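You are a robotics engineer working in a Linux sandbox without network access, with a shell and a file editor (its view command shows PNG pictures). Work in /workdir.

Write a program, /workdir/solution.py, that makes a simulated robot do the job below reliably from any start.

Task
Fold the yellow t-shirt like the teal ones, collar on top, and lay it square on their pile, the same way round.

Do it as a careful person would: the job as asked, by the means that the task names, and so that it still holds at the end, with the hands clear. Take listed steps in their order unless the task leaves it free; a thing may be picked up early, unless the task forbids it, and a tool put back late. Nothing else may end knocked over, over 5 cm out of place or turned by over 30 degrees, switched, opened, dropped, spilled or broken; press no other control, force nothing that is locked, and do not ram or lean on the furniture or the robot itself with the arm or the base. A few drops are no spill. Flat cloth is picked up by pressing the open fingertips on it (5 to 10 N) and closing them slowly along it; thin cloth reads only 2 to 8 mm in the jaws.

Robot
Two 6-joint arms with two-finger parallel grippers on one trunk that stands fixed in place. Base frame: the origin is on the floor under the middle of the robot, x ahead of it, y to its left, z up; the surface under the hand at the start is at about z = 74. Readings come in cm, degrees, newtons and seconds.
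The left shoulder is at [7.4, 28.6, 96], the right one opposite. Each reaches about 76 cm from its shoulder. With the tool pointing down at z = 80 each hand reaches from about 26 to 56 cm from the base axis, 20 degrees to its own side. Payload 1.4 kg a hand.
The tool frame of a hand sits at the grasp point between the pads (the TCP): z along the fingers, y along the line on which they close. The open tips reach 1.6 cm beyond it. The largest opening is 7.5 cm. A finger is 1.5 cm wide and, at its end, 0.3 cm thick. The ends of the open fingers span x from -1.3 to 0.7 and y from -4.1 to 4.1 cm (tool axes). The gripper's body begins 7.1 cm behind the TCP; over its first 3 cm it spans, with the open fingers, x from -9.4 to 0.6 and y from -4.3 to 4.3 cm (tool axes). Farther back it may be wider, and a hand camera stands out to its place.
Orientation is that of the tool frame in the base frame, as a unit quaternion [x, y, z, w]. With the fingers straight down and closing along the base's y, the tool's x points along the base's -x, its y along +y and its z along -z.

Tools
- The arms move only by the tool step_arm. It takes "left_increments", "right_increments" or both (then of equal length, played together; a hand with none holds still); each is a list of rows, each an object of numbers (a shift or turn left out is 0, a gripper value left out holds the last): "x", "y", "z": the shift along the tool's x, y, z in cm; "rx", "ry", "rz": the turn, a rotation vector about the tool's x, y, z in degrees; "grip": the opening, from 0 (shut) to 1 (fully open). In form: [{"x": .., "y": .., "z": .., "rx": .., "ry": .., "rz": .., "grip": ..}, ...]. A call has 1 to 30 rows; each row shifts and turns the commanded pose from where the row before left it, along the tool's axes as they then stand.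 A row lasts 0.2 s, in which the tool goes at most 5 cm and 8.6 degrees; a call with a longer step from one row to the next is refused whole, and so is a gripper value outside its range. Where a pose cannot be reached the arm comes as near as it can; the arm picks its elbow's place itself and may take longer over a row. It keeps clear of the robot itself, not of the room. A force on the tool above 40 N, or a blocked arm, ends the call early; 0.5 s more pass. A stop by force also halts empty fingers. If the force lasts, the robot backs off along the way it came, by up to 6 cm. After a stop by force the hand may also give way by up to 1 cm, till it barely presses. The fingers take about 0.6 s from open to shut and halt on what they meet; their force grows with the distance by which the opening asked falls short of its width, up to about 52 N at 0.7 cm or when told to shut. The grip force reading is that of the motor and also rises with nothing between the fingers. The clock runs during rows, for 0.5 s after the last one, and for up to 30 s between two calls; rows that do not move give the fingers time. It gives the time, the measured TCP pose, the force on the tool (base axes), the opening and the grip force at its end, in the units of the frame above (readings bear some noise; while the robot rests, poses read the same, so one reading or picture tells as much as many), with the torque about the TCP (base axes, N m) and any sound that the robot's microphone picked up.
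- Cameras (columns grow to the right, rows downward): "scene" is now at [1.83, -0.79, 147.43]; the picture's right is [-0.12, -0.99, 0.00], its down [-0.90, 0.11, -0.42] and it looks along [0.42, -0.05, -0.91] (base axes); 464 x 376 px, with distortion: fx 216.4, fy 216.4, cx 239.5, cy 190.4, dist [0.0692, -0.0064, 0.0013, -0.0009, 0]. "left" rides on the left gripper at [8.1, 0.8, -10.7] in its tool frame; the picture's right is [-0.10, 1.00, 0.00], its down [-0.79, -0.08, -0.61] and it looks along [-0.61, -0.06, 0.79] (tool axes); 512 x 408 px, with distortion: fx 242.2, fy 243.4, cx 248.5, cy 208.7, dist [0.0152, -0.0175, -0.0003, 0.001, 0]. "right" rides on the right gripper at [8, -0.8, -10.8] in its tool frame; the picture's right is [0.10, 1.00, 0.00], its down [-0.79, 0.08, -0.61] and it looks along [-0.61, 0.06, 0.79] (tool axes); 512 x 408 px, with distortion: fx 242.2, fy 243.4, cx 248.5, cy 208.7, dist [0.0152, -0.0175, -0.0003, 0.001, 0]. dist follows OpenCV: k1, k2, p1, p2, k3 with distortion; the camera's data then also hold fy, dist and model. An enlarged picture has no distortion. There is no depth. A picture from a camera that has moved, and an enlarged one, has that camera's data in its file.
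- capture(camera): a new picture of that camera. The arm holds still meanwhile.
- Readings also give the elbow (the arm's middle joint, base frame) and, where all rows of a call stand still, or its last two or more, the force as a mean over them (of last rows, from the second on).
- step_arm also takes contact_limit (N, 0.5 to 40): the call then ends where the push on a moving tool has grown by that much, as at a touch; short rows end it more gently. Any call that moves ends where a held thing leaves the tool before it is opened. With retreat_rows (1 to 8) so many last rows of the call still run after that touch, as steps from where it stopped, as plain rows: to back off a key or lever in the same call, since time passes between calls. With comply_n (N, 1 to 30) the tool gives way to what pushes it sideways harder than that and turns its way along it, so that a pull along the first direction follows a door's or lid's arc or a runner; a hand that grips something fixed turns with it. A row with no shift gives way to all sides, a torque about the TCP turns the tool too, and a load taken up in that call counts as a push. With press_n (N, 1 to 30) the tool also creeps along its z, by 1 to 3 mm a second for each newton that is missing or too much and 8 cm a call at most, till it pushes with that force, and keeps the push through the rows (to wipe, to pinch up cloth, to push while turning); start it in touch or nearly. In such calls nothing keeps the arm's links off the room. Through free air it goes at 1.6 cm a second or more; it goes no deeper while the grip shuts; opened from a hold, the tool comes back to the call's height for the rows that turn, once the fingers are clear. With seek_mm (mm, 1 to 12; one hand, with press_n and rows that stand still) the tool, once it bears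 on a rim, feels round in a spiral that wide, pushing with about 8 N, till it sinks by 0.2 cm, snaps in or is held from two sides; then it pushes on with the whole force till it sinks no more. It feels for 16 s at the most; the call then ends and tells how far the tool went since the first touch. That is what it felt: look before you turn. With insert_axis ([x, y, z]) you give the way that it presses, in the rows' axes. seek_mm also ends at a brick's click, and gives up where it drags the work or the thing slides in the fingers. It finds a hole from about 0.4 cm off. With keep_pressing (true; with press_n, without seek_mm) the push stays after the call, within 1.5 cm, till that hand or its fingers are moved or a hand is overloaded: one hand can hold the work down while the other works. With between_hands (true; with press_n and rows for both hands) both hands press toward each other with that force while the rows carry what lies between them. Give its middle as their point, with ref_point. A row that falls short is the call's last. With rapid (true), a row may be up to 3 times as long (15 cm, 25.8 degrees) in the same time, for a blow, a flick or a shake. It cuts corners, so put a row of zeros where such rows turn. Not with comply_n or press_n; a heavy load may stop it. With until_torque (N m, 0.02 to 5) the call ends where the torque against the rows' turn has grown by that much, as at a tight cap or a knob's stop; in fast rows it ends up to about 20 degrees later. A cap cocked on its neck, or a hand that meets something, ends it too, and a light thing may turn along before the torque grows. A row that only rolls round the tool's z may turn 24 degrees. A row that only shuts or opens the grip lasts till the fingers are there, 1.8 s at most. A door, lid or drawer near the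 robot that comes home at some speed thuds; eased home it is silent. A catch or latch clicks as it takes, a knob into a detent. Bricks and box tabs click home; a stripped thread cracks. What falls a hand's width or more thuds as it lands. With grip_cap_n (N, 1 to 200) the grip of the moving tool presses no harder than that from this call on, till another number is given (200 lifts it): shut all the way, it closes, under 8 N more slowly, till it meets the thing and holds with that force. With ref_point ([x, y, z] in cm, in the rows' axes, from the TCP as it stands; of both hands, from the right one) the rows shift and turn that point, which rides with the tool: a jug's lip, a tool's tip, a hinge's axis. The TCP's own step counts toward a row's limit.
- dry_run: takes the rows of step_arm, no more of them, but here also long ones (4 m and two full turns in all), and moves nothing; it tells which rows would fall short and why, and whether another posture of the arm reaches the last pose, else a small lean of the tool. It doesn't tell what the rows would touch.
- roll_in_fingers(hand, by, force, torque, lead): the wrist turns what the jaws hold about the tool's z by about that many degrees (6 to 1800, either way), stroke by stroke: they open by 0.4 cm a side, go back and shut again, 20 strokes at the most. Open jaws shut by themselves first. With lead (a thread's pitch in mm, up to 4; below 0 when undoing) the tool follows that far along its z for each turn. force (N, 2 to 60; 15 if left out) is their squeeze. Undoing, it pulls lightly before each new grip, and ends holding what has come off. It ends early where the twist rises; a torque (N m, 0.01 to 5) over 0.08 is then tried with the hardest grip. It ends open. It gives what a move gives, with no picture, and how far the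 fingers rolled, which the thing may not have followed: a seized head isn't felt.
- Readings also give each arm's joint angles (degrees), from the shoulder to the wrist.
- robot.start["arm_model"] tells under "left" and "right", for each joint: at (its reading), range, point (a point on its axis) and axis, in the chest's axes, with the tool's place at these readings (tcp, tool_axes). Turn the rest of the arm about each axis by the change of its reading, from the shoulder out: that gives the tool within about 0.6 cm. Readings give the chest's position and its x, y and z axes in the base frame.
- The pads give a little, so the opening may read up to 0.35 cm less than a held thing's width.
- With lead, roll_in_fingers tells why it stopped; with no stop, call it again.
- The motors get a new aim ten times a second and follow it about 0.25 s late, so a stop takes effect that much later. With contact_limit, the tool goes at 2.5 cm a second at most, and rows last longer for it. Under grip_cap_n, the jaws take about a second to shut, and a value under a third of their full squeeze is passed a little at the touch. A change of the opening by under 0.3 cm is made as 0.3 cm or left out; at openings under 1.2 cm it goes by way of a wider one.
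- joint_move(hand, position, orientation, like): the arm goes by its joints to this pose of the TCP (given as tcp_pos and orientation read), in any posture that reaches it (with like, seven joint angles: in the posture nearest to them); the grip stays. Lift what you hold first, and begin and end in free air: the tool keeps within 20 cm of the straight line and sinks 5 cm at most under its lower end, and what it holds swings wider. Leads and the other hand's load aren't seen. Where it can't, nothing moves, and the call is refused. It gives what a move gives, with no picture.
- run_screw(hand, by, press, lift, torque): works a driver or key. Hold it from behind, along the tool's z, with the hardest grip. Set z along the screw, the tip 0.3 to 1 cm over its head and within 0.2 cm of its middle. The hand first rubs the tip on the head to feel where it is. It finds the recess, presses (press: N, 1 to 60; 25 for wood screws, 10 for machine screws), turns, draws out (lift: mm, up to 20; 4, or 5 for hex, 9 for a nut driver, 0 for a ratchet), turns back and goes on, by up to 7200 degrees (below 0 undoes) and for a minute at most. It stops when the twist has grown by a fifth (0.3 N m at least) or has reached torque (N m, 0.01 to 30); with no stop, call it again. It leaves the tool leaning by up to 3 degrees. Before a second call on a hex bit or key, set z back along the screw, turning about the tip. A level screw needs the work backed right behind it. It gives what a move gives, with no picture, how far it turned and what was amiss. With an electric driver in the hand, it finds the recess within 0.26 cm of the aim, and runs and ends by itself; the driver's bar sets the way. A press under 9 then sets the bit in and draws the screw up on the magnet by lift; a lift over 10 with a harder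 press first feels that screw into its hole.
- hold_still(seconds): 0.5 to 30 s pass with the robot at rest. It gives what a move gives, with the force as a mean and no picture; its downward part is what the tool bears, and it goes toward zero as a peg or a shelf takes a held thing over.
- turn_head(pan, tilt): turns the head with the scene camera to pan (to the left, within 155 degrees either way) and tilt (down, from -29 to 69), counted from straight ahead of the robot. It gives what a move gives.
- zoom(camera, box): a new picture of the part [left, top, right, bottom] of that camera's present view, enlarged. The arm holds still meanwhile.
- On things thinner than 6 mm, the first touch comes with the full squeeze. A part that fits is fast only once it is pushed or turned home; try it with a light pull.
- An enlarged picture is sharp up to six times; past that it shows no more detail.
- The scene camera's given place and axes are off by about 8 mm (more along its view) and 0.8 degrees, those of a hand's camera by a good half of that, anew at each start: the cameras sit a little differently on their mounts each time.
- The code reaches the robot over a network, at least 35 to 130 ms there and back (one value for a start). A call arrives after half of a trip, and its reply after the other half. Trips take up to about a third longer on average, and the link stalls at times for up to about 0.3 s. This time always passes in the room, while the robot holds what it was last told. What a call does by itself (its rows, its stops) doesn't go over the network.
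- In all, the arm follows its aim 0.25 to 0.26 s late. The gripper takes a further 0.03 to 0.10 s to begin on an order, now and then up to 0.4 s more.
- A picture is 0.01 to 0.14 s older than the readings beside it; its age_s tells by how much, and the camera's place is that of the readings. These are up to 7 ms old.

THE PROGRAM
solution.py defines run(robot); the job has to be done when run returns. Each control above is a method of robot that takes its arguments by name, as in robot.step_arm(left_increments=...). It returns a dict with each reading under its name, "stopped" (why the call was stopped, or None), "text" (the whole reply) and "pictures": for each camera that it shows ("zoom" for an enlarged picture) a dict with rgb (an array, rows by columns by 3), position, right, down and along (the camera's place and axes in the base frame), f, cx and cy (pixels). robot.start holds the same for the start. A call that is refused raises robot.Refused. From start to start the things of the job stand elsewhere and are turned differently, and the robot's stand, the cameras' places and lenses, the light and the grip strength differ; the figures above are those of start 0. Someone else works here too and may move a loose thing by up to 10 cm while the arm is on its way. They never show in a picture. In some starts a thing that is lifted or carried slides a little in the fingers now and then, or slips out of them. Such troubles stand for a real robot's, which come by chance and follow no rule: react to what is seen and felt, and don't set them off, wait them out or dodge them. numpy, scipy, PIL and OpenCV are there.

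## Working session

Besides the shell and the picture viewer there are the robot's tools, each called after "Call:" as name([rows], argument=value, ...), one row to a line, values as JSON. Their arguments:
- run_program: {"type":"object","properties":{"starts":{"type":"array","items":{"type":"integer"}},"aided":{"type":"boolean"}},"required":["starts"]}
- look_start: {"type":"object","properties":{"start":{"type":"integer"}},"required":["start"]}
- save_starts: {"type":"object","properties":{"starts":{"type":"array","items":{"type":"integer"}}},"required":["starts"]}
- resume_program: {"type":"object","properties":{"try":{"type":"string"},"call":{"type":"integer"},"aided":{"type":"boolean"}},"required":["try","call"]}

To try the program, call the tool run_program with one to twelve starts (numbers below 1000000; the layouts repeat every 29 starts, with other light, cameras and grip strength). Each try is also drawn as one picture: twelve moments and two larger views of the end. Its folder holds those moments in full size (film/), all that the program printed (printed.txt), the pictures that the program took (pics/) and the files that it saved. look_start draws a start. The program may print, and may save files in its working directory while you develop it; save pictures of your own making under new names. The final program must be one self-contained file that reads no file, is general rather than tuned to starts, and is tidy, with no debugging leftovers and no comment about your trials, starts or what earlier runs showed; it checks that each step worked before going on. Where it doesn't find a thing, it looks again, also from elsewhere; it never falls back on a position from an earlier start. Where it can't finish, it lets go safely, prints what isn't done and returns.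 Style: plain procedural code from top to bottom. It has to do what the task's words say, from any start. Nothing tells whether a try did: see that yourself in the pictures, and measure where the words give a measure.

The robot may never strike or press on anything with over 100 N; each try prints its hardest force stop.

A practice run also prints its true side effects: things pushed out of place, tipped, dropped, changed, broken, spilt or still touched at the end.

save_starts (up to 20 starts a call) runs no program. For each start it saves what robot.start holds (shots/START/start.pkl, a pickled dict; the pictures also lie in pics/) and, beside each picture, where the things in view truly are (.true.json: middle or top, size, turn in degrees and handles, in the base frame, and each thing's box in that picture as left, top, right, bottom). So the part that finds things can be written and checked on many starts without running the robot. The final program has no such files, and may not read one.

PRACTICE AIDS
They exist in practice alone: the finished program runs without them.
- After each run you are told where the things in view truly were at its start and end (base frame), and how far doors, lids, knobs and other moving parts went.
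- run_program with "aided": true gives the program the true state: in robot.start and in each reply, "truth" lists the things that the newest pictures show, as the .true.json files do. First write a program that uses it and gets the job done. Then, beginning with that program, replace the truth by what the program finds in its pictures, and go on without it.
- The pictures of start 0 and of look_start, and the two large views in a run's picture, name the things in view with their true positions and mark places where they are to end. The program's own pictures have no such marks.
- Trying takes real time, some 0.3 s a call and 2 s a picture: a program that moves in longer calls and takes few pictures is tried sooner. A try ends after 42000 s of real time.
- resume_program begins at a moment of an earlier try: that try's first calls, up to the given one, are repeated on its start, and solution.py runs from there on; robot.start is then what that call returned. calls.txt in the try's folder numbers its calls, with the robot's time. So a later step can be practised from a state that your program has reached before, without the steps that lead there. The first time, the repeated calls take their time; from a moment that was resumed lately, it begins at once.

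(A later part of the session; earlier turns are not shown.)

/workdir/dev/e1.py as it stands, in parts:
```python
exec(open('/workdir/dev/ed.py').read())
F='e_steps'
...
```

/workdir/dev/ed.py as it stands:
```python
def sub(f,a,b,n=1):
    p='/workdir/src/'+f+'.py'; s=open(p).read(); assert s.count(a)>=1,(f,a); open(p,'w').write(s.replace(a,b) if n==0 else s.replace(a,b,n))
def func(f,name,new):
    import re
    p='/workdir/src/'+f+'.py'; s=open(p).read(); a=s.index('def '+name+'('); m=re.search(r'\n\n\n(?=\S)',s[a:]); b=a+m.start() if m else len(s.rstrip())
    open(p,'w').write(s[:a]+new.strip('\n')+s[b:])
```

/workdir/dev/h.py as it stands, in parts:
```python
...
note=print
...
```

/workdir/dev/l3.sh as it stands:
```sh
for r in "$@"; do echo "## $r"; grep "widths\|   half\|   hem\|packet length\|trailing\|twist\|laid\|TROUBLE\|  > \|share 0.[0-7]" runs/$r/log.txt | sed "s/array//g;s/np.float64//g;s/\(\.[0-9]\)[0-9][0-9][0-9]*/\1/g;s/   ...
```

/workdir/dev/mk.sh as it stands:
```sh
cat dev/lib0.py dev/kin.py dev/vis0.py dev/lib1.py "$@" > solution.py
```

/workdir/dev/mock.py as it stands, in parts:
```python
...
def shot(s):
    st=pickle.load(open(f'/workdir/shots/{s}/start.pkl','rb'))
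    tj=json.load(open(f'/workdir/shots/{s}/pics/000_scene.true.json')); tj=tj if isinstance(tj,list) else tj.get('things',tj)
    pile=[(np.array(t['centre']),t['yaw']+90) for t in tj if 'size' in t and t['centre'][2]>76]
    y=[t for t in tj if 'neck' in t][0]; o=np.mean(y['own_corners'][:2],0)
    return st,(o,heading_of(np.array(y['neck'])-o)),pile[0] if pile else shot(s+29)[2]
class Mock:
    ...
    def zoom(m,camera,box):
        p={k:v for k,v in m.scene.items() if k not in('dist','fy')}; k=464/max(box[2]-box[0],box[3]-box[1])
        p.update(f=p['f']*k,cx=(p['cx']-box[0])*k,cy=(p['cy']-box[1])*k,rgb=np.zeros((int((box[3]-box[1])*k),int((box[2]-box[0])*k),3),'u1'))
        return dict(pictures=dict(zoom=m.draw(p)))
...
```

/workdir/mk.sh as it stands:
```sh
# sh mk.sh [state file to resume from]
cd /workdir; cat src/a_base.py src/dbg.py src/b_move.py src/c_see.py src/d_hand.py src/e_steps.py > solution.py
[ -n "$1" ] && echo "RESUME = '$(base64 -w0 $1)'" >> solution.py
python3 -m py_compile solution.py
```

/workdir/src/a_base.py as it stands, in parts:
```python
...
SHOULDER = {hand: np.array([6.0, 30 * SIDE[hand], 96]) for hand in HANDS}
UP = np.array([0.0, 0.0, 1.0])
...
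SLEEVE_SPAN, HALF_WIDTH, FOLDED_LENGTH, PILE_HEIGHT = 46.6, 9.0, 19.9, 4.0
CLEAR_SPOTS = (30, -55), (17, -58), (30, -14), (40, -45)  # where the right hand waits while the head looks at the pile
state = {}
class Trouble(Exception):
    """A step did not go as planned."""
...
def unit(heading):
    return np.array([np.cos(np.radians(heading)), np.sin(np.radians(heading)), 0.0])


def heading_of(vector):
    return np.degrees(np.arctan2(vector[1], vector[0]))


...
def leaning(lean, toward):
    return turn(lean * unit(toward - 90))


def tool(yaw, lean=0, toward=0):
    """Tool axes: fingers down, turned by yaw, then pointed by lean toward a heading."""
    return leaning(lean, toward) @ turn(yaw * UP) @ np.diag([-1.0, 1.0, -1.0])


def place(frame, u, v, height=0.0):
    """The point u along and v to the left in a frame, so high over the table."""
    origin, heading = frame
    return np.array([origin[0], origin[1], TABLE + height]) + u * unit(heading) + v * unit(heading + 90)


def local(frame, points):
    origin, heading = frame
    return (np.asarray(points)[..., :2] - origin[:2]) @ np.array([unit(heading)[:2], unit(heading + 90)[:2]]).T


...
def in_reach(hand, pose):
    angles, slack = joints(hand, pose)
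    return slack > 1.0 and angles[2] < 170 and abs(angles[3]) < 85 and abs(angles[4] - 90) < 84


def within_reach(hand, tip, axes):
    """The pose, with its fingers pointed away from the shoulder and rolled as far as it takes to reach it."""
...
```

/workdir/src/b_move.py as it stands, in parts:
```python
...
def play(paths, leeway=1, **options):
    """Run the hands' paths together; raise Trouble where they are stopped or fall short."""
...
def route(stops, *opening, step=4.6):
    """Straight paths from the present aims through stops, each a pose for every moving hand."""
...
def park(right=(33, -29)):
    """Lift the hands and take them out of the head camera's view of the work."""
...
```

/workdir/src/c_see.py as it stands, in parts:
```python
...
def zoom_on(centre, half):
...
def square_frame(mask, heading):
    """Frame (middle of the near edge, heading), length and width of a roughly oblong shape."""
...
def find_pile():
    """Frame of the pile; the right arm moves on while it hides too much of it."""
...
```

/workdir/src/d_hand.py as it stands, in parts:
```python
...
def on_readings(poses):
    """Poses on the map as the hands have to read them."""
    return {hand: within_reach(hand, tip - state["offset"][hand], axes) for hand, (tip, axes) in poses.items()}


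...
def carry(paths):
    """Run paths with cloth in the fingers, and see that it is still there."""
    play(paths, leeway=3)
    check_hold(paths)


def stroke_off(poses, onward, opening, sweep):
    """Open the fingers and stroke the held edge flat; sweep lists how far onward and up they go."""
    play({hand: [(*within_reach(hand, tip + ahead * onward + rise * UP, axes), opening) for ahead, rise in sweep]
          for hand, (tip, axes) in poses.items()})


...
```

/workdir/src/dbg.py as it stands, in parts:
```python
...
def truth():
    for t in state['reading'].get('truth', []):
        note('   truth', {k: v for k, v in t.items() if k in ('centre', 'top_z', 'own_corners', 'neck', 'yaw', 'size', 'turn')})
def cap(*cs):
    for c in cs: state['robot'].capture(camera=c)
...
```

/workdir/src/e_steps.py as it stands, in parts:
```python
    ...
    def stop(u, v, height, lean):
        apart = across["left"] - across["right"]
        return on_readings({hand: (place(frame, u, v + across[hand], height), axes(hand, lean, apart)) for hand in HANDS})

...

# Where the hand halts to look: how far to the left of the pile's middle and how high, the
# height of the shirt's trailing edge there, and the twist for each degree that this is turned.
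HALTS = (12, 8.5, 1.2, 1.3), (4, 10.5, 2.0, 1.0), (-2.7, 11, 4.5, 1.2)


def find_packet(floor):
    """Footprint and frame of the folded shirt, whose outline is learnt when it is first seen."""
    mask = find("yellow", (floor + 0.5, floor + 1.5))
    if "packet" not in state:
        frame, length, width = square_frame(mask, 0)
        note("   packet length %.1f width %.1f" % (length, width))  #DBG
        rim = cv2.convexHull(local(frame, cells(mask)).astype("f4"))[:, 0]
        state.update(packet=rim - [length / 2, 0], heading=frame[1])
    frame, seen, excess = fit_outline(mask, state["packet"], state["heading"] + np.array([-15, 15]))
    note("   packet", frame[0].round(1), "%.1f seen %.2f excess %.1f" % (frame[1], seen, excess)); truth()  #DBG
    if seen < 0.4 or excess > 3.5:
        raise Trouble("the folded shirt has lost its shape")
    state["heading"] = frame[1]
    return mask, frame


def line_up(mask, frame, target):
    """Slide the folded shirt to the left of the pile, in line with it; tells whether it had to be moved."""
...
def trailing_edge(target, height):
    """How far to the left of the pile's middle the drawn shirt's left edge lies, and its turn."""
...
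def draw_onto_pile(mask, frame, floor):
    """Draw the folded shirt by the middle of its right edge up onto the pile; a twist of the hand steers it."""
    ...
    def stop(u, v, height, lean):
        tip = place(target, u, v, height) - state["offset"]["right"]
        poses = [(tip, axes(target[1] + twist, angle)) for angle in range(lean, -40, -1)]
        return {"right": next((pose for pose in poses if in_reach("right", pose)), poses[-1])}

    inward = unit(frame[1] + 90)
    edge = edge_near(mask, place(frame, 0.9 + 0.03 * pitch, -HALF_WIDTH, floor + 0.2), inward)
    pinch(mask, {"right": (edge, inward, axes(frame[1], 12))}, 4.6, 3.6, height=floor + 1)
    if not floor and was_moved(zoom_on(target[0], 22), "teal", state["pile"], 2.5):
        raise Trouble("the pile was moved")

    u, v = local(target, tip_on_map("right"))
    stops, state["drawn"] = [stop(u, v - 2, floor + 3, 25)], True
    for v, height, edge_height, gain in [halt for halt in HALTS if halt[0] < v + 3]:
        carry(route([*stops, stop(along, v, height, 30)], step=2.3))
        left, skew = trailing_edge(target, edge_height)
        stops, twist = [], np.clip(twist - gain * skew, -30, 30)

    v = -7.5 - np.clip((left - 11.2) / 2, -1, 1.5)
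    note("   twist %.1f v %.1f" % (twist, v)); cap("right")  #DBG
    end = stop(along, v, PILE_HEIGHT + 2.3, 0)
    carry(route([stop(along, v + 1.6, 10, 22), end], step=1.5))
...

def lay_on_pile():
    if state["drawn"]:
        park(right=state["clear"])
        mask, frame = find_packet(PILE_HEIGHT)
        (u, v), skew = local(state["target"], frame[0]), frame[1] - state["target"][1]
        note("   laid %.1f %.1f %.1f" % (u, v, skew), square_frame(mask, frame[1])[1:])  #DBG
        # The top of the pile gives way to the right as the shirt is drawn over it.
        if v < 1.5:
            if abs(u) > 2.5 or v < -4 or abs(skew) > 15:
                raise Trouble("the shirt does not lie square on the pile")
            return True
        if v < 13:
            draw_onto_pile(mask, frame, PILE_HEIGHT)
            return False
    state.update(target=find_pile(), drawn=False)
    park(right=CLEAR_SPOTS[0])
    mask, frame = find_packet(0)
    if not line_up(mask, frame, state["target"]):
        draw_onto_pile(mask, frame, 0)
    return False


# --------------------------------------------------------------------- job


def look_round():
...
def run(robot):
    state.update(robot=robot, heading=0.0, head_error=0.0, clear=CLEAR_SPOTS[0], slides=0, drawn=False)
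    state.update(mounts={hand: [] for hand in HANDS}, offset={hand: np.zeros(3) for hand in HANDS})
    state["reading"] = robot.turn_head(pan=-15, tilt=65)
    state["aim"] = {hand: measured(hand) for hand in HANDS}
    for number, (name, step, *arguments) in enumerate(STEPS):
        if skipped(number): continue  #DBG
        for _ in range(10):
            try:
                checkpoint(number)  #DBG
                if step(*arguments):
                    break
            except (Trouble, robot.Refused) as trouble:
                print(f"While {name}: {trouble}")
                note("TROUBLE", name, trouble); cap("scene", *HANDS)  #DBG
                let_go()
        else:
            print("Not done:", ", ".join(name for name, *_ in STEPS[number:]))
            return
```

View /workdir/pics/a.png

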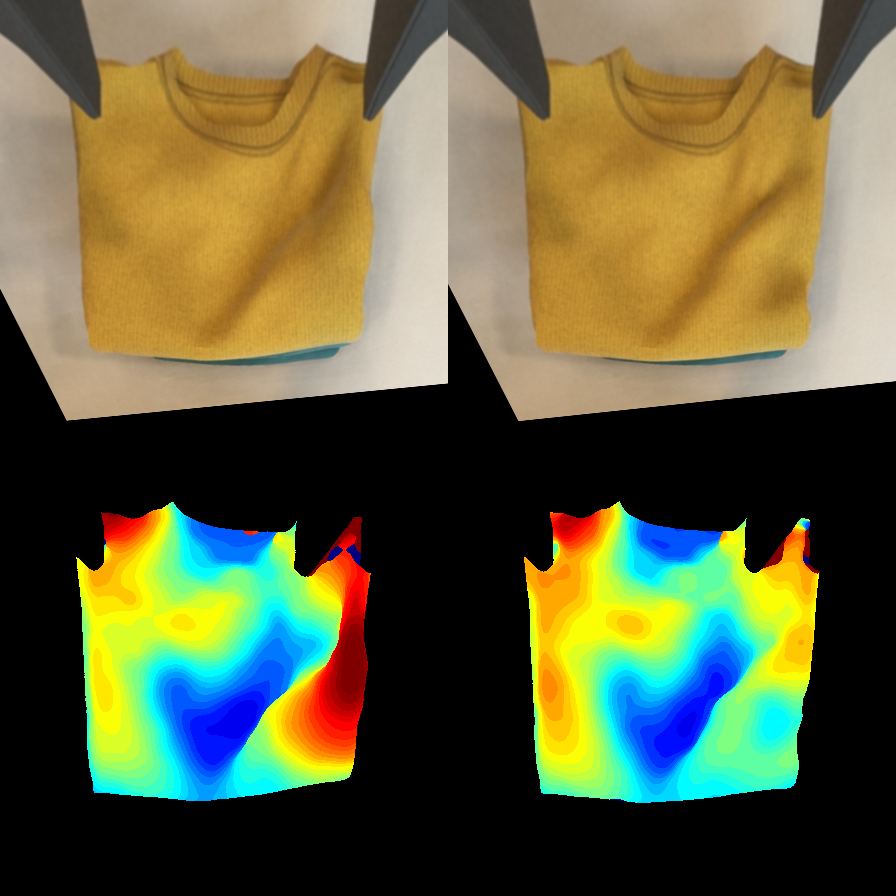

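```bash
cd /workdir && cat dev/mock.py | head -90; cat dev/h.py
```

```text
import sys,os,json,pickle,importlib,time
sys.path.insert(0,'/workdir'); os.makedirs('/tmp/mock',exist_ok=True); os.chdir('/tmp/mock')
import numpy as np, cv2
import solution as S
from solution import Rotation,unit,place,local,turn,TIP,HANDS,heading_of
def shot(s):
    st=pickle.load(open(f'/workdir/shots/{s}/start.pkl','rb'))
    tj=json.load(open(f'/workdir/shots/{s}/pics/000_scene.true.json')); tj=tj if isinstance(tj,list) else tj.get('things',tj)
    pile=[(np.array(t['centre']),t['yaw']+90) for t in tj if 'size' in t and t['centre'][2]>76]
    y=[t for t in tj if 'neck' in t][0]; o=np.mean(y['own_corners'][:2],0)
    return st,(o,heading_of(np.array(y['neck'])-o)),pile[0] if pile else shot(s+29)[2]
class Mock:
    class Refused(Exception): pass
    def __init__(m,s):
        m.start,m.frame,m.pile=shot(s); m.stage=0; m.clock=0; m.warn={}
        m.p={h:np.array(m.start[h+'_tcp_pos']) for h in HANDS}; m.R={h:Rotation.from_quat(m.start[h+'_orientation']).as_matrix() for h in HANDS}
        m.gap={h:7.5 for h in HANDS}; m.held=False; m.scene=m.start['pictures']['scene']; m.poly=S.outline(S.SPREAD); m.z=(.3,.4)
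        m.cam={h:{k:m.R[h].T@(np.array(m.start['pictures'][h][k])-(m.p[h] if k=='position' else 0)) for k in('position','right','down','along')} for h in HANDS}
    def tip(m,h): return m.p[h]+m.R[h]@TIP
    def reply(m):
        r=dict(clock=m.clock,stopped=None,text='clock')
        for h in HANDS: r.update({h+'_tcp_pos':list(m.p[h]),h+'_orientation':list(Rotation.from_matrix(m.R[h]).as_quat()),h+'_wrist_force':[0,0,0],h+'_finger_gap':max(m.gap[h],.3),h+'_finger_force':0})
        return r
    def turn_head(m,**k): return m.reply()
    def hold_still(m,**k): return m.reply()
    def dry_run(m,**k): return dict(text='ok')
    def step_arm(m,left_increments=None,right_increments=None,**k):
        rows={h:r for h,r in zip(HANDS,(left_increments,right_increments)) if r}; n={len(r) for r in rows.values()}; assert len(n)==1 and max(n)<=30
        who=[f.f_code.co_name for f in(sys._getframe(2),sys._getframe(3))]
        h0=list(rows)[0]; t0,R0=m.tip(h0),m.R[h0]; m.clock+=.6+.2*max(n)
        for h,rs in rows.items():
            for r in rs:
                d=np.array([r.get(a,0) for a in'xyz']); w=np.array([r.get('r'+a,0) for a in'xyz'])
                assert np.linalg.norm(d)<5 and np.linalg.norm(w)<8.6,(who,d,w)
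                m.p[h]=m.p[h]+m.R[h]@d; m.R[h]=m.R[h]@turn(w); m.gap[h]=r.get('grip',m.gap[h]/7.5)*7.5
                j,sl=S.joints(h,(m.tip(h),m.R[h]))
                if sl<.2 or abs(j[5])>118 or abs(j[3])>88 or j[2]>175: m.warn[(*who,h,'reach')]=(j.round(),round(sl,1))
                c=m.p[h]+m.R[h]@m.cam[h]['position']
                if c[0]<18.6 and c[2]<90 and abs(c[1])<46: m.warn[(*who,h,'plate')]=c.round(1)
        if 'press_n' in k and m.gap[h0]>1:
            Q=m.R[h0]@R0.T; a=heading_of(Q[:,0]); m.frame=(m.tip(h0)+turn([0,0,a])@(m.frame[0]-t0),m.frame[1]+a)
        elif 'press_n' in k: m.held=True; m.grab=local(m.frame,m.tip(h0))
        elif m.held:
            if m.stage==2 and len(m.poly)>4:
                m.frame=(place(m.frame,38,0),m.frame[1]+180); m.poly=np.array([(-5,9),(19,9),(19,-9),(-5,-9)])
            if m.stage==3 and m.gap[h0]<1:
                m.frame=(place((m.tip(h0),m.frame[1]),*-m.grab),m.frame[1]); m.z=(4.5,5.5)
            if m.gap[h0]>1:
                m.held=False; m.stage+=1
                if m.stage==1: m.poly=S.outline(S.SPREAD,9)
                if m.stage==2: m.poly=S.outline(S.SPREAD,9,9)
                if m.stage==3: m.poly=S.outline(S.FOLDED); m.frame=(place(m.frame,10,0),m.frame[1]); m.z=(.5,1.5)
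        return m.reply()
    def draw(m,p,plate=True):
        p=dict(p); im=np.full(p['rgb'].shape,(220,195,165),'u1')
        for fr,poly,zs,col in((m.pile,S.outline(S.FOLDED),(1.5,3),(70,120,120)),(m.frame,m.poly,m.z,(190,130,40)),(([0,0],0),np.array([(5,55),(19.5,55),(19.5,-55),(5,-55)]),(0,)*plate,(50,50,50))):
            poly=np.vstack([np.linspace(a,b,8) for a,b in zip(poly,np.roll(poly,-1,0))])
            for z in zs: cv2.fillPoly(im,[(S.project(p,[place(fr,u,v,z) for u,v in poly])*16).clip(-1e6,1e6).astype('i4')],col,shift=4)
        p['rgb']=im; return p
    def capture(m,camera):
        if camera=='scene': return dict(pictures=dict(scene=m.draw(m.scene)))
        p=dict(m.start['pictures'][camera]); p.update({k:m.R[camera]@v+(m.p[camera] if k=='position' else 0) for k,v in m.cam[camera].items()})
        p['rgb']=np.full(p['rgb'].shape,200,'u1'); return dict(pictures={camera:p})
    def zoom(m,camera,box):
        p={k:v for k,v in m.scene.items() if k not in('dist','fy')}; k=464/max(box[2]-box[0],box[3]-box[1])
        p.update(f=p['f']*k,cx=(p['cx']-box[0])*k,cy=(p['cy']-box[1])*k,rgb=np.zeros((int((box[3]-box[1])*k),int((box[2]-box[0])*k),3),'u1'))
        return dict(pictures=dict(zoom=m.draw(p)))
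if hasattr(S,'note'):
    S.note=(print if '-v' in sys.argv else lambda *a:None); S.keep=lambda *a,**k:None; S.cap=lambda *a:None
for s in [int(a) for a in sys.argv[1:] if a!='-v'] or range(29):
    m=Mock(s); S.state.clear(); t=time.process_time(); S.run(m)
    print(s,'stage',m.stage,'clock %.0f cpu %.1f'%(m.clock,time.process_time()-t),local(m.pile,m.frame[0]).round(1),round(m.frame[1]-m.pile[1],1),m.warn or '')
import json,glob,os,sys
os.chdir('/workdir')
for f in ('a_base','dbg','b_move','c_see'): exec(open(f'src/{f}.py').read())
note=print
def keep(*a,**k): pass
def load(p):
    d={k:(np.array(v) if isinstance(v,list) else v) for k,v in json.load(open(p.replace('.png','.json'))).items()}
    d['rgb']=cv2.imread(p)[...,::-1].copy(); return d
def top(pic,x0,x1,y0,y1,z=74.3,s=10,grid=5):
    X,Y=np.meshgrid(x1-np.arange(int((x1-x0)*s))/s,y1-np.arange(int((y1-y0)*s))/s,indexing='ij')
    uv=project(pic,np.stack([X,Y,X*0+z],-1)).astype('f4')
    im=cv2.remap(pic['rgb'],uv[...,0],uv[...,1],cv2.INTER_CUBIC)
    if grid:
        for x in range(int(np.ceil(x0/grid))*grid,int(x1)+1,grid):
            r=min(int((x1-x)*s),im.shape[0]-1); im[r,::4]=(0,0,255); cv2.putText(im,str(x),(0,r),0,.35,(255,0,0))
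        for y in range(int(np.ceil(y0/grid))*grid,int(y1)+1,grid):
            c=min(int((y1-y)*s),im.shape[1]-1); im[::4,c]=(0,0,255); cv2.putText(im,str(y),(c,10),0,.35,(255,0,0))
    return im
def shot(s):
    st=pickle.load(open(f'shots/{s}/start.pkl','rb'))
    tj=json.load(open(f'shots/{s}/pics/000_scene.true.json')); tj=tj if isinstance(tj,list) else tj.get('things',tj)
    pile=[(np.array(t['centre']),t['yaw']+90) for t in tj if 'size' in t and t['centre'][2]>76]
    y=[t for t in tj if 'neck' in t][0]; o=np.mean(y['own_corners'][:2],0)
    return st,(o,heading_of(np.array(y['neck'])-o)),pile[0] if pile else None
```

```bash
cd /workdir && python3 - <<'EOF'
exec(open('dev/ed.py').read())
sub('e_steps','''# Where the hand halts to look: how far to the left of the pile's middle and how high, the
# height of the shirt's trailing edge there, and the twist for each degree that this is turned.
HALTS = (12, 8.5, 1.2, 1.3), (4, 10.5, 2.0, 1.0), (-2.7, 11, 4.5, 1.2)
''','''# Where the hand halts to look: how far to the left of the pile's middle and how high, the
# height of the shirt's trailing edge there, and the twist for each degree that this is turned.
# The hand goes so high that the shirt does not drag the top of the pile along.
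HALTS = (12, 8.5, 1.2, 1.3), (4, 14, 2.3, 1.0), (-1.8, 15, 4.5, 0.8)
PATS = (7, 6.5), (-2, 6.5), (-3.5, -6.5), (1.5, -6.5), (6.5, -6.5)
''')
sub('e_steps','(floor + 0.5, floor + 1.5))','(floor + 0.5, floor + (2.5 if floor else 1.5)))')
s=open('src/e_steps.py').read()
a=s.index('    for v, height, edge_height, gain in [halt'); b=s.index('def lay_on_pile')
s=s[:a]+'''    for v, height, edge_height, gain in [halt for halt in HALTS if halt[0] < v + 3] or HALTS[-1:]:
        carry(route([*stops, stop(along, v, height, 25)], step=2.3))
        left, skew = trailing_edge(target, edge_height)
        stops, twist = [], np.clip(twist - gain * skew, -30, 30)

    # The shirt comes down like a lid that is hinged on the pile's left edge.
    radius = np.clip(np.hypot(left - v, height - edge_height), 14, 17.5)
    arc = [stop(along, HALF_WIDTH + beyond - np.sqrt(radius**2 - (height - edge_height) ** 2), height, lean)
           for height, beyond, lean in ((14.7, 1.2, 20), (13, 0.7, 10), (10, 0.4, 5), (PILE_HEIGHT + 2.3, 0.4, 0))]
    note("   twist %.1f radius %.1f" % (twist, radius)); cap("right")  #DBG
    carry(route(arc, step=1.5))
    zoom_on(target[0], 18); cap("right"); truth()  #DBG
    stroke_off(arc[-1], unit(target[1] + twist - 90), 4.6, ((0.8, 0), (1.8, 0), (2.3, 0.1), (2.8, 0.6), (3.2, 2), (3.2, 5)))


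def pat_flat(frame):
    """Pat down the edges of the shirt on the pile, where the fingers have puffed them up."""
    stops = []
    for u, v in PATS:
        tip, axes = on_readings({"right": (place(frame, u, v, PILE_HEIGHT + 7), tool(heading_of(frame[0] - SHOULDER["right"])))})["right"]
        stops += [{"right": (tip - depth * UP, axes)} for depth in (0, 3.3, 4.9 - abs(axes[2, 0]), 4.9 - abs(axes[2, 0]), 0)]
    play(route(stops, 1.0, step=3))
    for dv in (-2, 2): play(route([{'right': within_reach('right', place(frame, -4, dv, 22), tool(frame[1]))}], 7.5)); state['robot'].zoom(camera='right', box=[70, 0, 430, 290])  #DBG


'''+s[b:]
open('src/e_steps.py','w').write(s)
func('e_steps','lay_on_pile','''
def lay_on_pile():
    if state["drawn"]:
        park(right=state["clear"])
        mask, frame = find_packet(PILE_HEIGHT)
        (u, v), skew = local(state["target"], frame[0]), frame[1] - state["target"][1]
        note("   laid %.1f %.1f %.1f" % (u, v, skew), square_frame(mask, frame[1])[1:])  #DBG
        if v < 2:
            if abs(u) > 2.5 or v < -3 or abs(skew) > 15:
                raise Trouble("the shirt does not lie square on the pile")
            if state["patted"]:
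                return True
            state["patted"] = True
            pat_flat(state["target"])
            return False
        if v < 13:
            draw_onto_pile(mask, frame, PILE_HEIGHT)
            return False
    state.update(target=find_pile(), drawn=False)
    park(right=CLEAR_SPOTS[0])
    mask, frame = find_packet(0)
    if not line_up(mask, frame, state["target"]):
        draw_onto_pile(mask, frame, 0)
    return False
''')
sub('e_steps','slides=0, drawn=False)','slides=0, drawn=False, patted=False)')
EOF
sh mk.sh; python3 dev/mock.py 2>&1 | cut -c1-220; cat > /tmp/r.py <<'EOF'
exec(open('/workdir/dev/h.py').read())
for s in range(29):
    t=shot(s)[2] or shot(s+29)[2]; target=t
    pitch = np.clip(2 * (target[0][0] - 35), -15, 20); along=np.interp(pitch, [-12, 20], [-0.4, 1.6]); out=[]
    for v,h in (12,8.5),(4,14),(-1.8,15),(-3.5,14.7),(-7,6.3):
        o=[]
        for tw in (-12,12):
            hd=target[1]+tw; ok=[a for a in range(25,-40,-1) if in_reach('right',(place(target,along,v,h),leaning(a,hd+90)@tool(hd,pitch,hd)))]
            o.append(ok[0] if ok else None)
        out.append(o)
    print(s,target[0][:2].round(),target[1],round(pitch),out)
EOF
python3 /tmp/r.py
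```

```text
0 stage 4 clock 137 cpu 6.0 [-0.1 -2.7] -0.2 
1 stage 4 clock 138 cpu 6.2 [ 0.3 -2.7] 0.5 
2 stage 4 clock 136 cpu 6.4 [-0.  -2.8] 0.1 
3 stage 4 clock 137 cpu 6.4 [-0.2 -2.7] -0.6 
4 stage 4 clock 137 cpu 6.4 [-0.1 -2.7] -0.8 
5 stage 4 clock 136 cpu 6.3 [-0.3 -2.8] -1.0 
6 stage 4 clock 138 cpu 6.3 [ 0.4 -2.8] 0.9 
7 stage 4 clock 136 cpu 6.1 [-0.1 -2.8] -0.6 
8 stage 4 clock 141 cpu 6.0 [ 0.5 -2.7] -0.5 
9 stage 4 clock 137 cpu 6.2 [-0.  -2.8] -0.4 
10 stage 4 clock 136 cpu 6.4 [-0.3 -2.8] 0.2 
11 stage 4 clock 139 cpu 6.4 [ 0.5 -2.8] 0.5 
12 stage 4 clock 125 cpu 5.8 [-0.2 -2.7] -0.6 
13 stage 4 clock 138 cpu 6.9 [ 0.  -2.8] 1.4 
14 stage 4 clock 138 cpu 6.3 [-0.4 -2.8] 0.1 
15 stage 4 clock 137 cpu 6.2 [ 0.1 -2.8] -0.6 
16 stage 4 clock 142 cpu 6.5 [ 0.6 -2.9] -1.4 
17 stage 4 clock 136 cpu 6.4 [-0.3 -2.7] -1.1 
18 stage 4 clock 138 cpu 6.8 [ 0.3 -2.7] 0.7 
19 stage 4 clock 127 cpu 5.7 [ 0.1 -2.7] 0.4 
20 stage 4 clock 139 cpu 6.6 [ 0.  -2.8] 0.3 
21 stage 4 clock 137 cpu 6.2 [-0.4 -2.8] -0.3 
22 stage 4 clock 137 cpu 6.6 [-0.3 -2.8] -0.9 
23 stage 4 clock 136 cpu 6.5 [-0.3 -2.8] -1.0 
24 stage 4 clock 137 cpu 6.7 [-0.3 -2.8] -0.3 
25 stage 4 clock 138 cpu 6.6 [ 0.6 -2.7] 0.2 
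26 stage 4 clock 139 cpu 6.5 [-0.3 -2.7] -1.2 
27 stage 4 clock 129 cpu 5.9 [ 0.3 -2.7] 1.1 
28 stage 4 clock 136 cpu 7.0 [-0.3 -2.7] -1.0 
0 [ 32. -46.] -32.0 -7 [[25, 25], [25, 25], [25, 25], [25, 25], [25, 25]]
1 [ 42. -40.] -10.0 15 [[25, 25], [25, 25], [25, 25], [25, 25], [25, 25]]
2 [ 36. -46.] -16.0 2 [[25, 25], [25, 25], [25, 25], [25, 25], [25, 25]]
3 [ 34. -38.] -21.0 -2 [[25, 25], [25, 25], [25, 25], [25, 25], [25, 25]]
4 [ 33. -35.] -2.0 -3 [[25, 25], [25, 25], [25, 25], [25, 25], [25, 25]]
5 [ 31. -44.] -2.0 -7 [[25, 25], [25, 25], [25, 22], [25, 21], [25, 25]]
6 [ 44. -46.] 29.0 19 [[25, 25], [25, 22], [23, 12], [20, 10], [19, 11]]
7 [ 34. -34.] 7.0 -2 [[25, 25], [25, 25], [25, 25], [25, 25], [25, 25]]
8 [ 46. -34.] -15.0 20 [[25, 25], [25, 25], [25, 25], [25, 25], [25, 25]]
9 [ 37. -34.] -6.0 4 [[25, 25], [25, 25], [25, 25], [25, 25], [25, 25]]
10 [ 26. -50.] 1.0 -15 [[25, 25], [25, 25], [17, 18], [15, 17], [25, 25]]
11 [ 49. -39.] -3.0 20 [[25, 25], [25, 25], [25, 25], [25, 25], [25, 25]]
12 [ 32. -48.] 4.0 -6 [[25, 25], [25, 25], [23, 18], [20, 17], [25, 24]]
13 [ 38. -48.] 30.0 6 [[25, 25], [25, 22], [18, 14], [16, 12], [20, 16]]
14 [ 28. -55.] 5.0 -13 [[25, 25], [20, 19], [8, 12], [6, 11], [14, 17]]
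15 [ 38. -51.] -8.0 7 [[25, 25], [25, 25], [25, 19], [25, 17], [25, 23]]
16 [ 45. -33.] -36.0 20 [[25, 25], [25, 25], [25, 25], [25, 25], [25, 25]]
17 [ 31. -40.] -6.0 -8 [[25, 25], [25, 25], [25, 25], [25, 25], [25, 25]]
18 [ 41. -35.] 2.0 12 [[25, 25], [25, 25], [25, 25], [25, 25], [25, 25]]
19 [ 39. -50.] 13.0 8 [[25, 25], [25, 23], [22, 14], [20, 13], [24, 17]]
20 [ 38. -56.] -30.0 5 [[25, 25], [25, 25], [25, 21], [25, 19], [25, 25]]
21 [ 29. -52.] 5.0 -12 [[25, 25], [25, 22], [13, 15], [11, 14], [20, 21]]
22 [ 27. -40.] -5.0 -15 [[25, 25], [25, 25], [25, 25], [25, 25], [25, 25]]
23 [ 27. -43.] -3.0 -15 [[25, 25], [25, 25], [25, 23], [25, 22], [25, 25]]
24 [ 32. -41.] 5.0 -7 [[25, 25], [25, 25], [25, 24], [25, 23], [25, 25]]
25 [ 45. -41.] 17.0 20 [[25, 25], [25, 25], [25, 23], [25, 21], [25, 24]]
26 [ 26. -29.] 3.0 -15 [[25, 25], [25, 25], [25, 25], [25, 25], [25, 25]]
27 [ 41. -45.] 38.0 11 [[25, 25], [25, 22], [20, 13], [17, 12], [21, 15]]
28 [ 30. -46.] -26.0 -9 [[25, 25], [25, 25], [25, 25], [25, 25], [25, 25]]
```

Call:
run_program(starts=[205,206,208,209,214,215,217,218,223,229])

```text
start 205: the program ran to its end; ended at 162 s after 159 calls; force stops 0; side effects: none; picture: runs/047_start205/film.png
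truly, at the start (base frame, cm): yellow t-shirt middle [41.2, -5.8, 74.2], its own corners (two of the hem, then the upper outer ends) [[20.8, -21.0, 74.2], [20.6, 9.1, 74.2], [51.1, 17.3, 74.3], [51.4, -28.8, 74.3]], the middle of its top edge [59.2, -5.7, 74.2], 100% lying open; folded teal t-shirt middle [36.0, -45.9, 77.0], turned -106.0 degrees; folded teal t-shirt middle [35.2, -45.4, 75.0], turned -109.0 degrees
truly, at the end (base frame, cm): yellow t-shirt middle [34.0, -45.5, 79.4], its own corners (two of the hem, then the upper outer ends) [[42.3, -42.0, 78.7], [38.7, -53.1, 78.9], [38.6, -44.1, 79.4], [34.0, -46.6, 78.5]], the middle of its top edge [43.4, -48.7, 78.2], 30% lying open; folded teal t-shirt middle [36.0, -46.0, 77.0], turned -106.0 degrees; folded teal t-shirt middle [35.2, -45.4, 75.0], turned -109.0 degrees

start 206: the program ran to its end; ended at 165 s after 158 calls; force stops 0; side effects: none; picture: runs/047_start206/film.png
truly, at the start (base frame, cm): yellow t-shirt middle [41.1, 6.2, 74.2], its own corners (two of the hem, then the upper outer ends) [[19.5, -7.3, 74.2], [21.8, 22.8, 74.2], [52.9, 28.5, 74.3], [49.5, -17.5, 74.3]], the middle of its top edge [59.0, 4.9, 74.2], 100% lying open; folded teal t-shirt middle [33.9, -37.9, 77.0], turned -111.0 degrees; folded teal t-shirt middle [33.1, -37.3, 75.0], turned -114.0 degrees
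truly, at the end (base frame, cm): yellow t-shirt middle [33.0, -37.4, 79.3], its own corners (two of the hem, then the upper outer ends) [[41.9, -35.5, 78.6], [36.0, -45.8, 78.6], [37.3, -36.7, 80.2], [38.8, -39.4, 79.6]], the middle of its top edge [40.4, -43.4, 78.2], 29% lying open; folded teal t-shirt middle [33.9, -37.9, 77.0], turned -111.0 degrees; folded teal t-shirt middle [33.1, -37.3, 75.0], turned -114.0 degrees

start 208: the program ran to its end; ended at 162 s after 160 calls; force stops 0; side effects: none; picture: runs/047_start208/film.png
truly, at the start (base frame, cm): yellow t-shirt middle [41.9, -0.3, 74.2], its own corners (two of the hem, then the upper outer ends) [[18.2, -9.7, 74.2], [25.8, 19.4, 74.2], [57.5, 19.4, 74.3], [45.8, -25.2, 74.3]], the middle of its top edge [59.3, -4.9, 74.2], 100% lying open; folded teal t-shirt middle [31.3, -44.4, 77.0], turned -92.0 degrees; folded teal t-shirt middle [30.7, -44.0, 75.0], turned -95.0 degrees
truly, at the end (base frame, cm): yellow t-shirt middle [30.9, -45.0, 79.4], its own corners (two of the hem, then the upper outer ends) [[39.6, -41.3, 78.8], [35.6, -52.3, 78.6], [34.4, -42.0, 79.0], [34.9, -47.2, 79.1]], the middle of its top edge [40.2, -47.1, 78.2], 28% lying open; folded teal t-shirt middle [31.3, -44.4, 77.0], turned -92.0 degrees; folded teal t-shirt middle [30.7, -44.0, 75.0], turned -95.0 degrees

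start 209: the program ran to its end; ended at 153 s after 158 calls; force stops 0; side effects: none; picture: runs/047_start209/film.png
truly, at the start (base frame, cm): yellow t-shirt middle [50.0, -5.0, 74.2], its own corners (two of the hem, then the upper outer ends) [[27.2, -16.3, 74.2], [32.3, 13.3, 74.2], [63.9, 16.0, 74.3], [56.0, -29.4, 74.3]], the middle of its top edge [67.7, -8.1, 74.2], 100% lying open; folded teal t-shirt middle [44.4, -46.3, 77.0], turned -61.0 degrees; folded teal t-shirt middle [43.5, -46.2, 75.0], turned -63.0 degrees
truly, at the end (base frame, cm): yellow t-shirt middle [44.2, -45.8, 79.4], its own corners (two of the hem, then the upper outer ends) [[50.1, -36.3, 78.9], [52.8, -49.0, 78.6], [47.0, -40.4, 78.6], [40.2, -45.6, 78.6]], the middle of its top edge [52.0, -40.3, 78.7], 28% lying open; folded teal t-shirt middle [44.4, -46.3, 77.0], turned -61.0 degrees; folded teal t-shirt middle [43.5, -46.2, 75.0], turned -63.0 degrees

start 214: the program ran to its end; ended at 160 s after 158 calls; force stops 0; side effects: none; picture: runs/047_start214/film.png
truly, at the start (base frame, cm): yellow t-shirt middle [52.8, 6.9, 74.2], its own corners (two of the hem, then the upper outer ends) [[33.2, -9.3, 74.2], [31.5, 20.8, 74.2], [61.6, 30.5, 74.3], [64.2, -15.5, 74.3]], the middle of its top edge [70.8, 7.9, 74.2], 100% lying open; folded teal t-shirt middle [48.8, -38.5, 77.0], turned -93.0 degrees; folded teal t-shirt middle [48.2, -38.0, 75.0], turned -96.0 degrees
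truly, at the end (base frame, cm): yellow t-shirt middle [47.7, -38.6, 79.3], its own corners (two of the hem, then the upper outer ends) [[55.6, -33.9, 78.6], [54.4, -44.4, 79.3], [51.6, -37.0, 79.8], [52.1, -38.9, 79.3]], the middle of its top edge [57.2, -40.7, 78.2], 30% lying open; folded teal t-shirt middle [48.8, -38.5, 77.0], turned -93.0 degrees; folded teal t-shirt middle [48.2, -38.0, 75.0], turned -96.0 degrees

start 215: the program ran to its end; ended at 153 s after 143 calls; force stops 0; side effects: none; picture: runs/047_start215/film.png
truly, at the start (base frame, cm): yellow t-shirt middle [42.2, -2.3, 74.2], its own corners (two of the hem, then the upper outer ends) [[21.5, -17.2, 74.2], [21.8, 13.0, 74.2], [52.5, 20.6, 74.3], [52.0, -25.5, 74.3]], the middle of its top edge [60.2, -2.5, 74.2], 100% lying open; folded teal t-shirt middle [32.2, -47.7, 77.0], turned -86.0 degrees; folded teal t-shirt middle [31.6, -47.3, 75.0], turned -89.0 degrees
truly, at the end (base frame, cm): yellow t-shirt middle [30.8, -48.0, 79.4], its own corners (two of the hem, then the upper outer ends) [[38.9, -42.9, 78.7], [37.3, -54.6, 78.6], [34.7, -44.9, 79.0], [34.9, -50.0, 79.2]], the middle of its top edge [40.1, -49.0, 78.2], 28% lying open; folded teal t-shirt middle [32.2, -47.7, 77.0], turned -86.0 degrees; folded teal t-shirt middle [31.6, -47.3, 75.0], turned -89.0 degrees

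start 217: the program ran to its end; ended at 160 s after 159 calls; force stops 0; side effects: none; picture: runs/047_start217/film.png
truly, at the start (base frame, cm): yellow t-shirt middle [40.2, -8.7, 74.2], its own corners (two of the hem, then the upper outer ends) [[17.4, -20.1, 74.2], [22.5, 9.6, 74.2], [54.0, 12.3, 74.3], [46.3, -33.1, 74.3]], the middle of its top edge [57.9, -11.7, 74.2], 100% lying open; folded teal t-shirt middle [28.5, -54.8, 77.0], turned -85.0 degrees; folded teal t-shirt middle [27.9, -54.3, 75.0], turned -88.0 degrees
truly, at the end (base frame, cm): yellow t-shirt middle [27.6, -55.1, 79.4], its own corners (two of the hem, then the upper outer ends) [[36.0, -49.6, 78.7], [34.6, -61.3, 78.6], [28.9, -51.7, 79.0], [32.7, -56.8, 79.4]], the middle of its top edge [37.0, -56.6, 78.3], 27% lying open; folded teal t-shirt middle [28.5, -54.8, 77.0], turned -85.0 degrees; folded teal t-shirt middle [27.9, -54.3, 75.0], turned -88.0 degrees

start 218: the program ran to its end; ended at 167 s after 160 calls; force stops 0; side effects: none; picture: runs/047_start218/film.png
truly, at the start (base frame, cm): yellow t-shirt middle [39.2, -10.5, 74.2], its own corners (two of the hem, then the upper outer ends) [[17.8, -24.3, 74.2], [19.7, 5.8, 74.2], [50.7, 11.8, 74.3], [47.8, -34.1, 74.3]], the middle of its top edge [57.2, -11.7, 74.2], 100% lying open; folded teal t-shirt middle [38.3, -50.9, 77.0], turned -98.0 degrees; folded teal t-shirt middle [37.6, -50.4, 75.0], turned -100.0 degrees
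truly, at the end (base frame, cm): yellow t-shirt middle [38.1, -51.5, 79.4], its own corners (two of the hem, then the upper outer ends) [[47.0, -47.9, 78.7], [42.8, -58.9, 78.6], [41.8, -47.0, 80.3], [41.0, -48.2, 78.6]], the middle of its top edge [47.2, -53.3, 78.2], 27% lying open; folded teal t-shirt middle [38.3, -50.9, 77.0], turned -98.0 degrees; folded teal t-shirt middle [37.6, -50.4, 75.0], turned -100.0 degrees

start 223: the program ran to its end; ended at 161 s after 161 calls; force stops 0; side effects: none; picture: runs/047_start223/film.png
truly, at the start (base frame, cm): yellow t-shirt middle [39.4, -6.8, 74.2], its own corners (two of the hem, then the upper outer ends) [[17.0, -18.9, 74.2], [21.1, 11.0, 74.2], [52.6, 14.6, 74.3], [46.2, -31.0, 74.3]], the middle of its top edge [57.2, -9.2, 74.2], 100% lying open; folded teal t-shirt middle [37.6, -55.6, 77.0], turned -120.0 degrees; folded teal t-shirt middle [36.7, -54.7, 75.0], turned -122.0 degrees
truly, at the end (base frame, cm): yellow t-shirt middle [36.3, -55.6, 79.4], its own corners (two of the hem, then the upper outer ends) [[46.6, -53.9, 78.7], [39.0, -63.3, 78.6], [39.1, -52.9, 79.4], [41.2, -57.1, 78.5]], the middle of its top edge [43.9, -61.2, 78.4], 28% lying open; folded teal t-shirt middle [37.6, -55.6, 77.0], turned -120.0 degrees; folded teal t-shirt middle [36.7, -54.7, 75.0], turned -122.0 degrees

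start 229: the program ran to its end; ended at 150 s after 160 calls; force stops 0; side effects: child tee is still touched; picture: runs/047_start229/film.png
truly, at the start (base frame, cm): yellow t-shirt middle [40.6, 8.9, 74.2], its own corners (two of the hem, then the upper outer ends) [[23.8, -10.2, 74.2], [17.3, 19.2, 74.2], [45.5, 33.5, 74.3], [55.4, -11.4, 74.3]], the middle of its top edge [58.2, 12.8, 74.2], 100% lying open; folded teal t-shirt middle [26.3, -28.8, 77.0], turned -87.0 degrees; folded teal t-shirt middle [25.7, -28.4, 75.0], turned -90.0 degrees
truly, at the end (base frame, cm): yellow t-shirt middle [25.0, -28.4, 79.3], its own corners (two of the hem, then the upper outer ends) [[32.3, -21.9, 78.7], [31.9, -35.3, 79.0], [28.9, -25.2, 79.2], [27.7, -31.1, 78.6]], the middle of its top edge [35.1, -28.4, 78.2], 30% lying open; folded teal t-shirt middle [26.3, -28.8, 77.0], turned -87.0 degrees; folded teal t-shirt middle [25.7, -28.4, 75.0], turned -90.0 degrees
While laying it on the pile: the right hand fell short of its aim
```

```bash
cd /workdir; sh dev/l3.sh $(ls runs|grep ^047) 2>&1 | grep -v widths; tail -32 runs/047_start229/log.txt | cut -c1-260; python3 dev/hv.py $(ls runs|grep ^047)
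```

```text
## 047_start205
 half [26.9 -1.4 74. ] 0.9 length 39.4 width 17.5
 hem 20.8 aside 1.2 [-8.0 9.4] [-9.0 9.0]
 packet length 19.9 width 18.6
 trailing v 24.5 turn -3.1 near -10.6 far 9.2
 trailing v 14.1 turn -0.1 near -10.8 far 9.9
 trailing v 10.5 turn 1.9 near -10.7 far 10.3
 twist 2.5 radius 16.2
 laid -2.3 -0.7 -2.8 ((18.0), (18.7))
 laid -2.3 -0.6 -3.6 ((18.2), (18.4))
## 047_start206
 half [27.1 1. 74. ] -1.2 length 39.3 width 17.5
 hem 20.9 aside 1.4 [-7.4 9.5] [-9.0 9.3]
 packet length 19.8 width 17.5
 trailing v 23.5 turn 5.9 near -10.7 far 9.9
 trailing v 13.9 turn -2.4 near -8.7 far 12.0
 trailing v 10.5 turn -0.9 near -8.3 far 11.7
 twist -4.5 radius 16.2
 laid 0.1 -0.1 -5.0 ((18.8), (17.9))
 laid -0.0 -0.2 -6.4 ((18.6), (18.0))
## 047_start208
 half [27.2 -1.3 74. ] 0.6 length 39.3 width 17.7
 hem 20.5 aside 1.5 [-7.8 9.8] [-8.9 8.9]
 packet length 19.4 width 18.4
 trailing v 23.2 turn 0.0 near -9.2 far 10.9
 trailing v 13.7 turn -2.9 near -7.7 far 11.3
 trailing v 8.3 turn -2.4 near -7.9 far 11.8
 twist 4.8 radius 14.5
 laid 0.4 -1.6 -8.3 ((18.8), (17.1))
 laid 0.3 -1.5 -8.3 ((18.7), (17.1))
## 047_start209
 half [28.1 -2.7 74. ] 9.2 length 39.2 width 16.8
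 hem 21.8 aside 0.0 [-9.0 8.0] [-8.3 8.3]
 packet length 19.0 width 17.4
 trailing v 23.0 turn 4.1 near -9.6 far 9.2
 trailing v 13.5 turn 0.2 near -8.3 far 10.0
 trailing v 10.4 turn 3.0 near -8.0 far 10.4
 twist -7.9 radius 16.1
 laid 1.6 0.1 2.0 ((18.0), (17.9))
 laid 1.5 0.3 -0.1 ((18.2), (17.3))
## 047_start214
 half [27.4 -1.7 74. ] 1.9 length 39.5 width 17.5
 hem 21.2 aside 0.4 [-8.4 8.6] [-9.2 9.4]
 packet length 20.4 width 17.9
 trailing v 24.2 turn 2.6 near -11.0 far 9.3
 trailing v 14.5 turn 3.0 near -10.2 far 10.7
 trailing v 10.9 turn 3.5 near -9.5 far 11.5
 twist -9.2 radius 16.5
 laid 0.5 -0.5 -3.8 ((18.1), (18.4))
 laid 0.4 -0.6 -4.4 ((18.2), (18.4))
## 047_start215
 half [27.5 2. 74. ] 0.9 length 39.3 width 17.5
 hem 20.9 aside 1.3 [-7.8 9.6] [-8.8 9.0]
 packet length 19.1 width 17.6
 trailing v 22.3 turn 0.1 near -10.1 far 9.6
 trailing v 12.8 turn 5.5 near -9.7 far 10.0
 trailing v 8.3 turn -2.1 near -8.9 far 10.5
 twist -3.9 radius 14.6
 laid -0.8 -1.4 -9.1 ((18.3), (16.5))
 laid -0.3 0.1 -4.5 ((18.6), (16.3))
## 047_start217
 half [27. -0.7 74. ] -0.2 length 40.1 width 17.5
 hem 23.0 aside 0.9 [-7.9 9.3] [-8.8 9.3]
 packet length 19.7 width 17.9
 trailing v 22.8 turn 3.4 near -9.3 far 10.1
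 trailing v 13.5 turn 5.2 near -9.4 far 9.4
 trailing v 8.1 turn -0.5 near -9.2 far 9.8
 twist -9.3 radius 14.4
 laid -1.2 -1.2 -1.5 ((21.9), (14.6))
 laid -1.1 -1.2 -1.4 ((21.4), (14.8))
## 047_start218
 half [27. -1.3 74. ] 1.5 length 40.8 width 17.1
 hem 21.5 aside 1.5 [-7.3 9.6] [-8.5 8.7]
 packet length 19.6 width 17.7
 trailing v 23.1 turn 4.5 near -9.9 far 10.2
 trailing v 13.2 turn 0.2 near -8.6 far 11.9
 trailing v 7.9 turn -0.6 near -8.2 far 12.4
 twist -5.5 radius 14.3
 laid 0.6 -1.3 -3.1 ((19.0), (17.0))
 laid 0.7 -1.3 -2.8 ((18.8), (16.7))
## 047_start223
 half [25.7 -0.6 74. ] -0.3 length 38.8 width 17.5
 hem 23.5 aside 1.0 [-8.0 9.2] [-8.9 9.1]
 packet length 18.9 width 17.3
 trailing v 23.3 turn 5.3 near -10.3 far 9.6
 trailing v 13.1 turn -3.9 near -8.3 far 10.4
 trailing v 8.4 turn 3.6 near -8.4 far 11.3
 twist -5.8 radius 14.7
 laid 0.2 -0.4 0.4 ((19.0), (17.3))
 laid 0.0 -0.5 1.9 ((18.0), (17.5))
## 047_start229
 half [27.8 -0.7 74. ] 4.0 length 39.5 width 17.3
 hem 21.0 aside 1.1 [-8.2 9.5] [-8.8 8.9]
 packet length 19.9 width 18.3
 trailing v 24.1 turn 4.6 near -6.8 far 9.4
 trailing v 14.5 turn -3.0 near -7.4 far 9.3
 trailing v 10.3 turn -0.6 near -8.1 far 10.2
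 twist -2.4 radius 16.0
 laid -1.8 0.0 -3.9 ((17.0), (17.7))
TROUBLE laying it on the pile the right hand fell short of its aim
 laid -1.6 0.0 -4.7 ((17.0), (17.7))
== step 4 at 113.5
 2166 116.9 park r [ 30.2  -55.17  91.14] err [ 0.2  -0.17  0.14] 0.4deg F [-2.1, 1.5, 0.0] gap 7.46 0.1 
   pile [ 27.3 -28.6  74. ] 3.2 seen 0.74 excess 0.6
   packet [25.9 -4.3 74. ] 4.6 seen 0.66 excess 0.3
 2183 120.6 press_on r [ 25.94 -11.82  78.71] err [-0.24 -0.06  0.01] 0.3deg F [0.5, 0.8, 0.5] gap 4.55 0.1 
   locate right [ 1.8   0.12 -0.81 -5.51 -2.97 -3.89] share 0.95 154 [0.1  0.05 0.08]
 2211 122.3 press_on r [ 25.13 -12.15  74.84] err [-0.05 -0.05  0.09] 0.1deg F [0.9, 0.3, 1.4] gap 4.55 0.1 
 2261 123.4 press_on r [ 24.98 -11.97  74.51] err [-0.2   0.14 -0.24] 0.4deg F [1.2, 0.2, 7.9] gap 4.55 0.0 
 2345 125.2 pinch r [24.11 -9.73 74.72] err [-0.64 -0.08  0.79] 2.2deg F [0.2, -2.9, 6.2] gap 0.63 25.9 
 2417 127.1 carry r [ 24.52 -16.73  82.61] err [ 0.07 -0.    0.11] 0.1deg F [1.1, 0.1, -1.1] gap 0.59 25.2 
   trailing v 24.1 turn 4.6 near -6.8 far 9.4
 2478 128.9 carry r [ 24.8  -24.79  87.94] err [-0.09 -0.07 -0.06] 0.3deg F [2.0, 0.0, -1.4] gap 0.59 25.4 
   trailing v 14.5 turn -3.0 near -7.4 far 9.3
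 2539 130.3 carry r [ 25.31 -30.51  89.01] err [ 0.09 -0.    0.01] 0.4deg F [-0.7, 0.6, -0.6] gap 0.59 24.7 
   trailing v 10.3 turn -0.6 near -8.1 far 10.2
   twist -2.4 radius 16.0
 2655 132.8 carry r [ 25.39 -35.08  80.36] err [-0.08  0.15  0.06] 0.7deg F [0.0, -1.1, 1.0] gap 0.59 24.7 
 2718 134.7 stroke_off r [ 25.41 -38.25  85.25] err [-0.11  0.18 -0.05] 0.5deg F [-0.4, 1.0, -0.9] gap 4.62 0.0 
== step 4 at 134.7
 2758 136.4 park r [ 29.94 -55.11  91.43] err [-0.06 -0.11  0.43] 0.5deg F [-2.4, 1.9, -0.9] gap 4.62 0.1 
   packet [ 25.5 -28.7  74. ] -0.8 seen 0.70 excess 0.5
   laid -1.8 0.0 -3.9 (np.float64(17.043248553398058), np.float64(17.781899002963005))
 2979 143.4 pat_flat r [ 22.85 -28.87  84.91] err [ 0.16  1.28 -0.09] 0.2deg F [0.4, 0.5, 0.1] gap 1.02 0.1 
 3004 144.2 pat_flat r [ 22.85 -28.87  84.91] err [-9.52  5.95 -0.09] 0.2deg F [0.8, -0.4, -0.4] gap 1.02 0.1 
TROUBLE laying it on the pile the right hand fell short of its aim
 3095 146.5 let_go l [33.06 33.27 91.82] err [-0.07 -0.04 -0.1 ] 0.6deg F [0.3, -0.4, -0.4] gap 3.5 0.1 
 3095 146.5 let_go r [ 22.84 -28.87  85.59] err [ 0.    0.   -0.12] 0.0deg F [0.2, 0.3, -1.3] gap 3.5 0.1 
 3143 147.8 park r [ 32.85 -29.08  91.02] err [-0.15 -0.08  0.02] 0.3deg F [-0.9, -1.1, 0.0] gap 3.5 0.1 
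== step 4 at 147.8
 3202 149.8 park r [ 29.83 -55.12  90.84] err [-0.17 -0.12 -0.16] 0.5deg F [-1.0, -0.2, -0.2] gap 3.5 0.1 
   packet [ 25.7 -28.6  74. ] -1.5 seen 0.70 excess 0.6
   laid -1.6 0.0 -4.7 (np.float64(17.014107462219314), np.float64(17.706844316429276))Traceback (most recent call last):
  File "/workdir/dev/hv.py", line 8, in <module>
    pic=[p for p in map(load,sorted(glob.glob(d+'/pics/*zoom.png'))[-12:]) if p['position'][2]<130][-1]
        ~~~~~~~~~~~~~~~~~~~~~~~~~~~~~~~~~~~~~~~~~~~~~~~~~~~~~~~~~~~~~~~~~~~~~~~~~~~~~~~~~~~~~~~~~~~^^^^
IndexError: list index out of range
```

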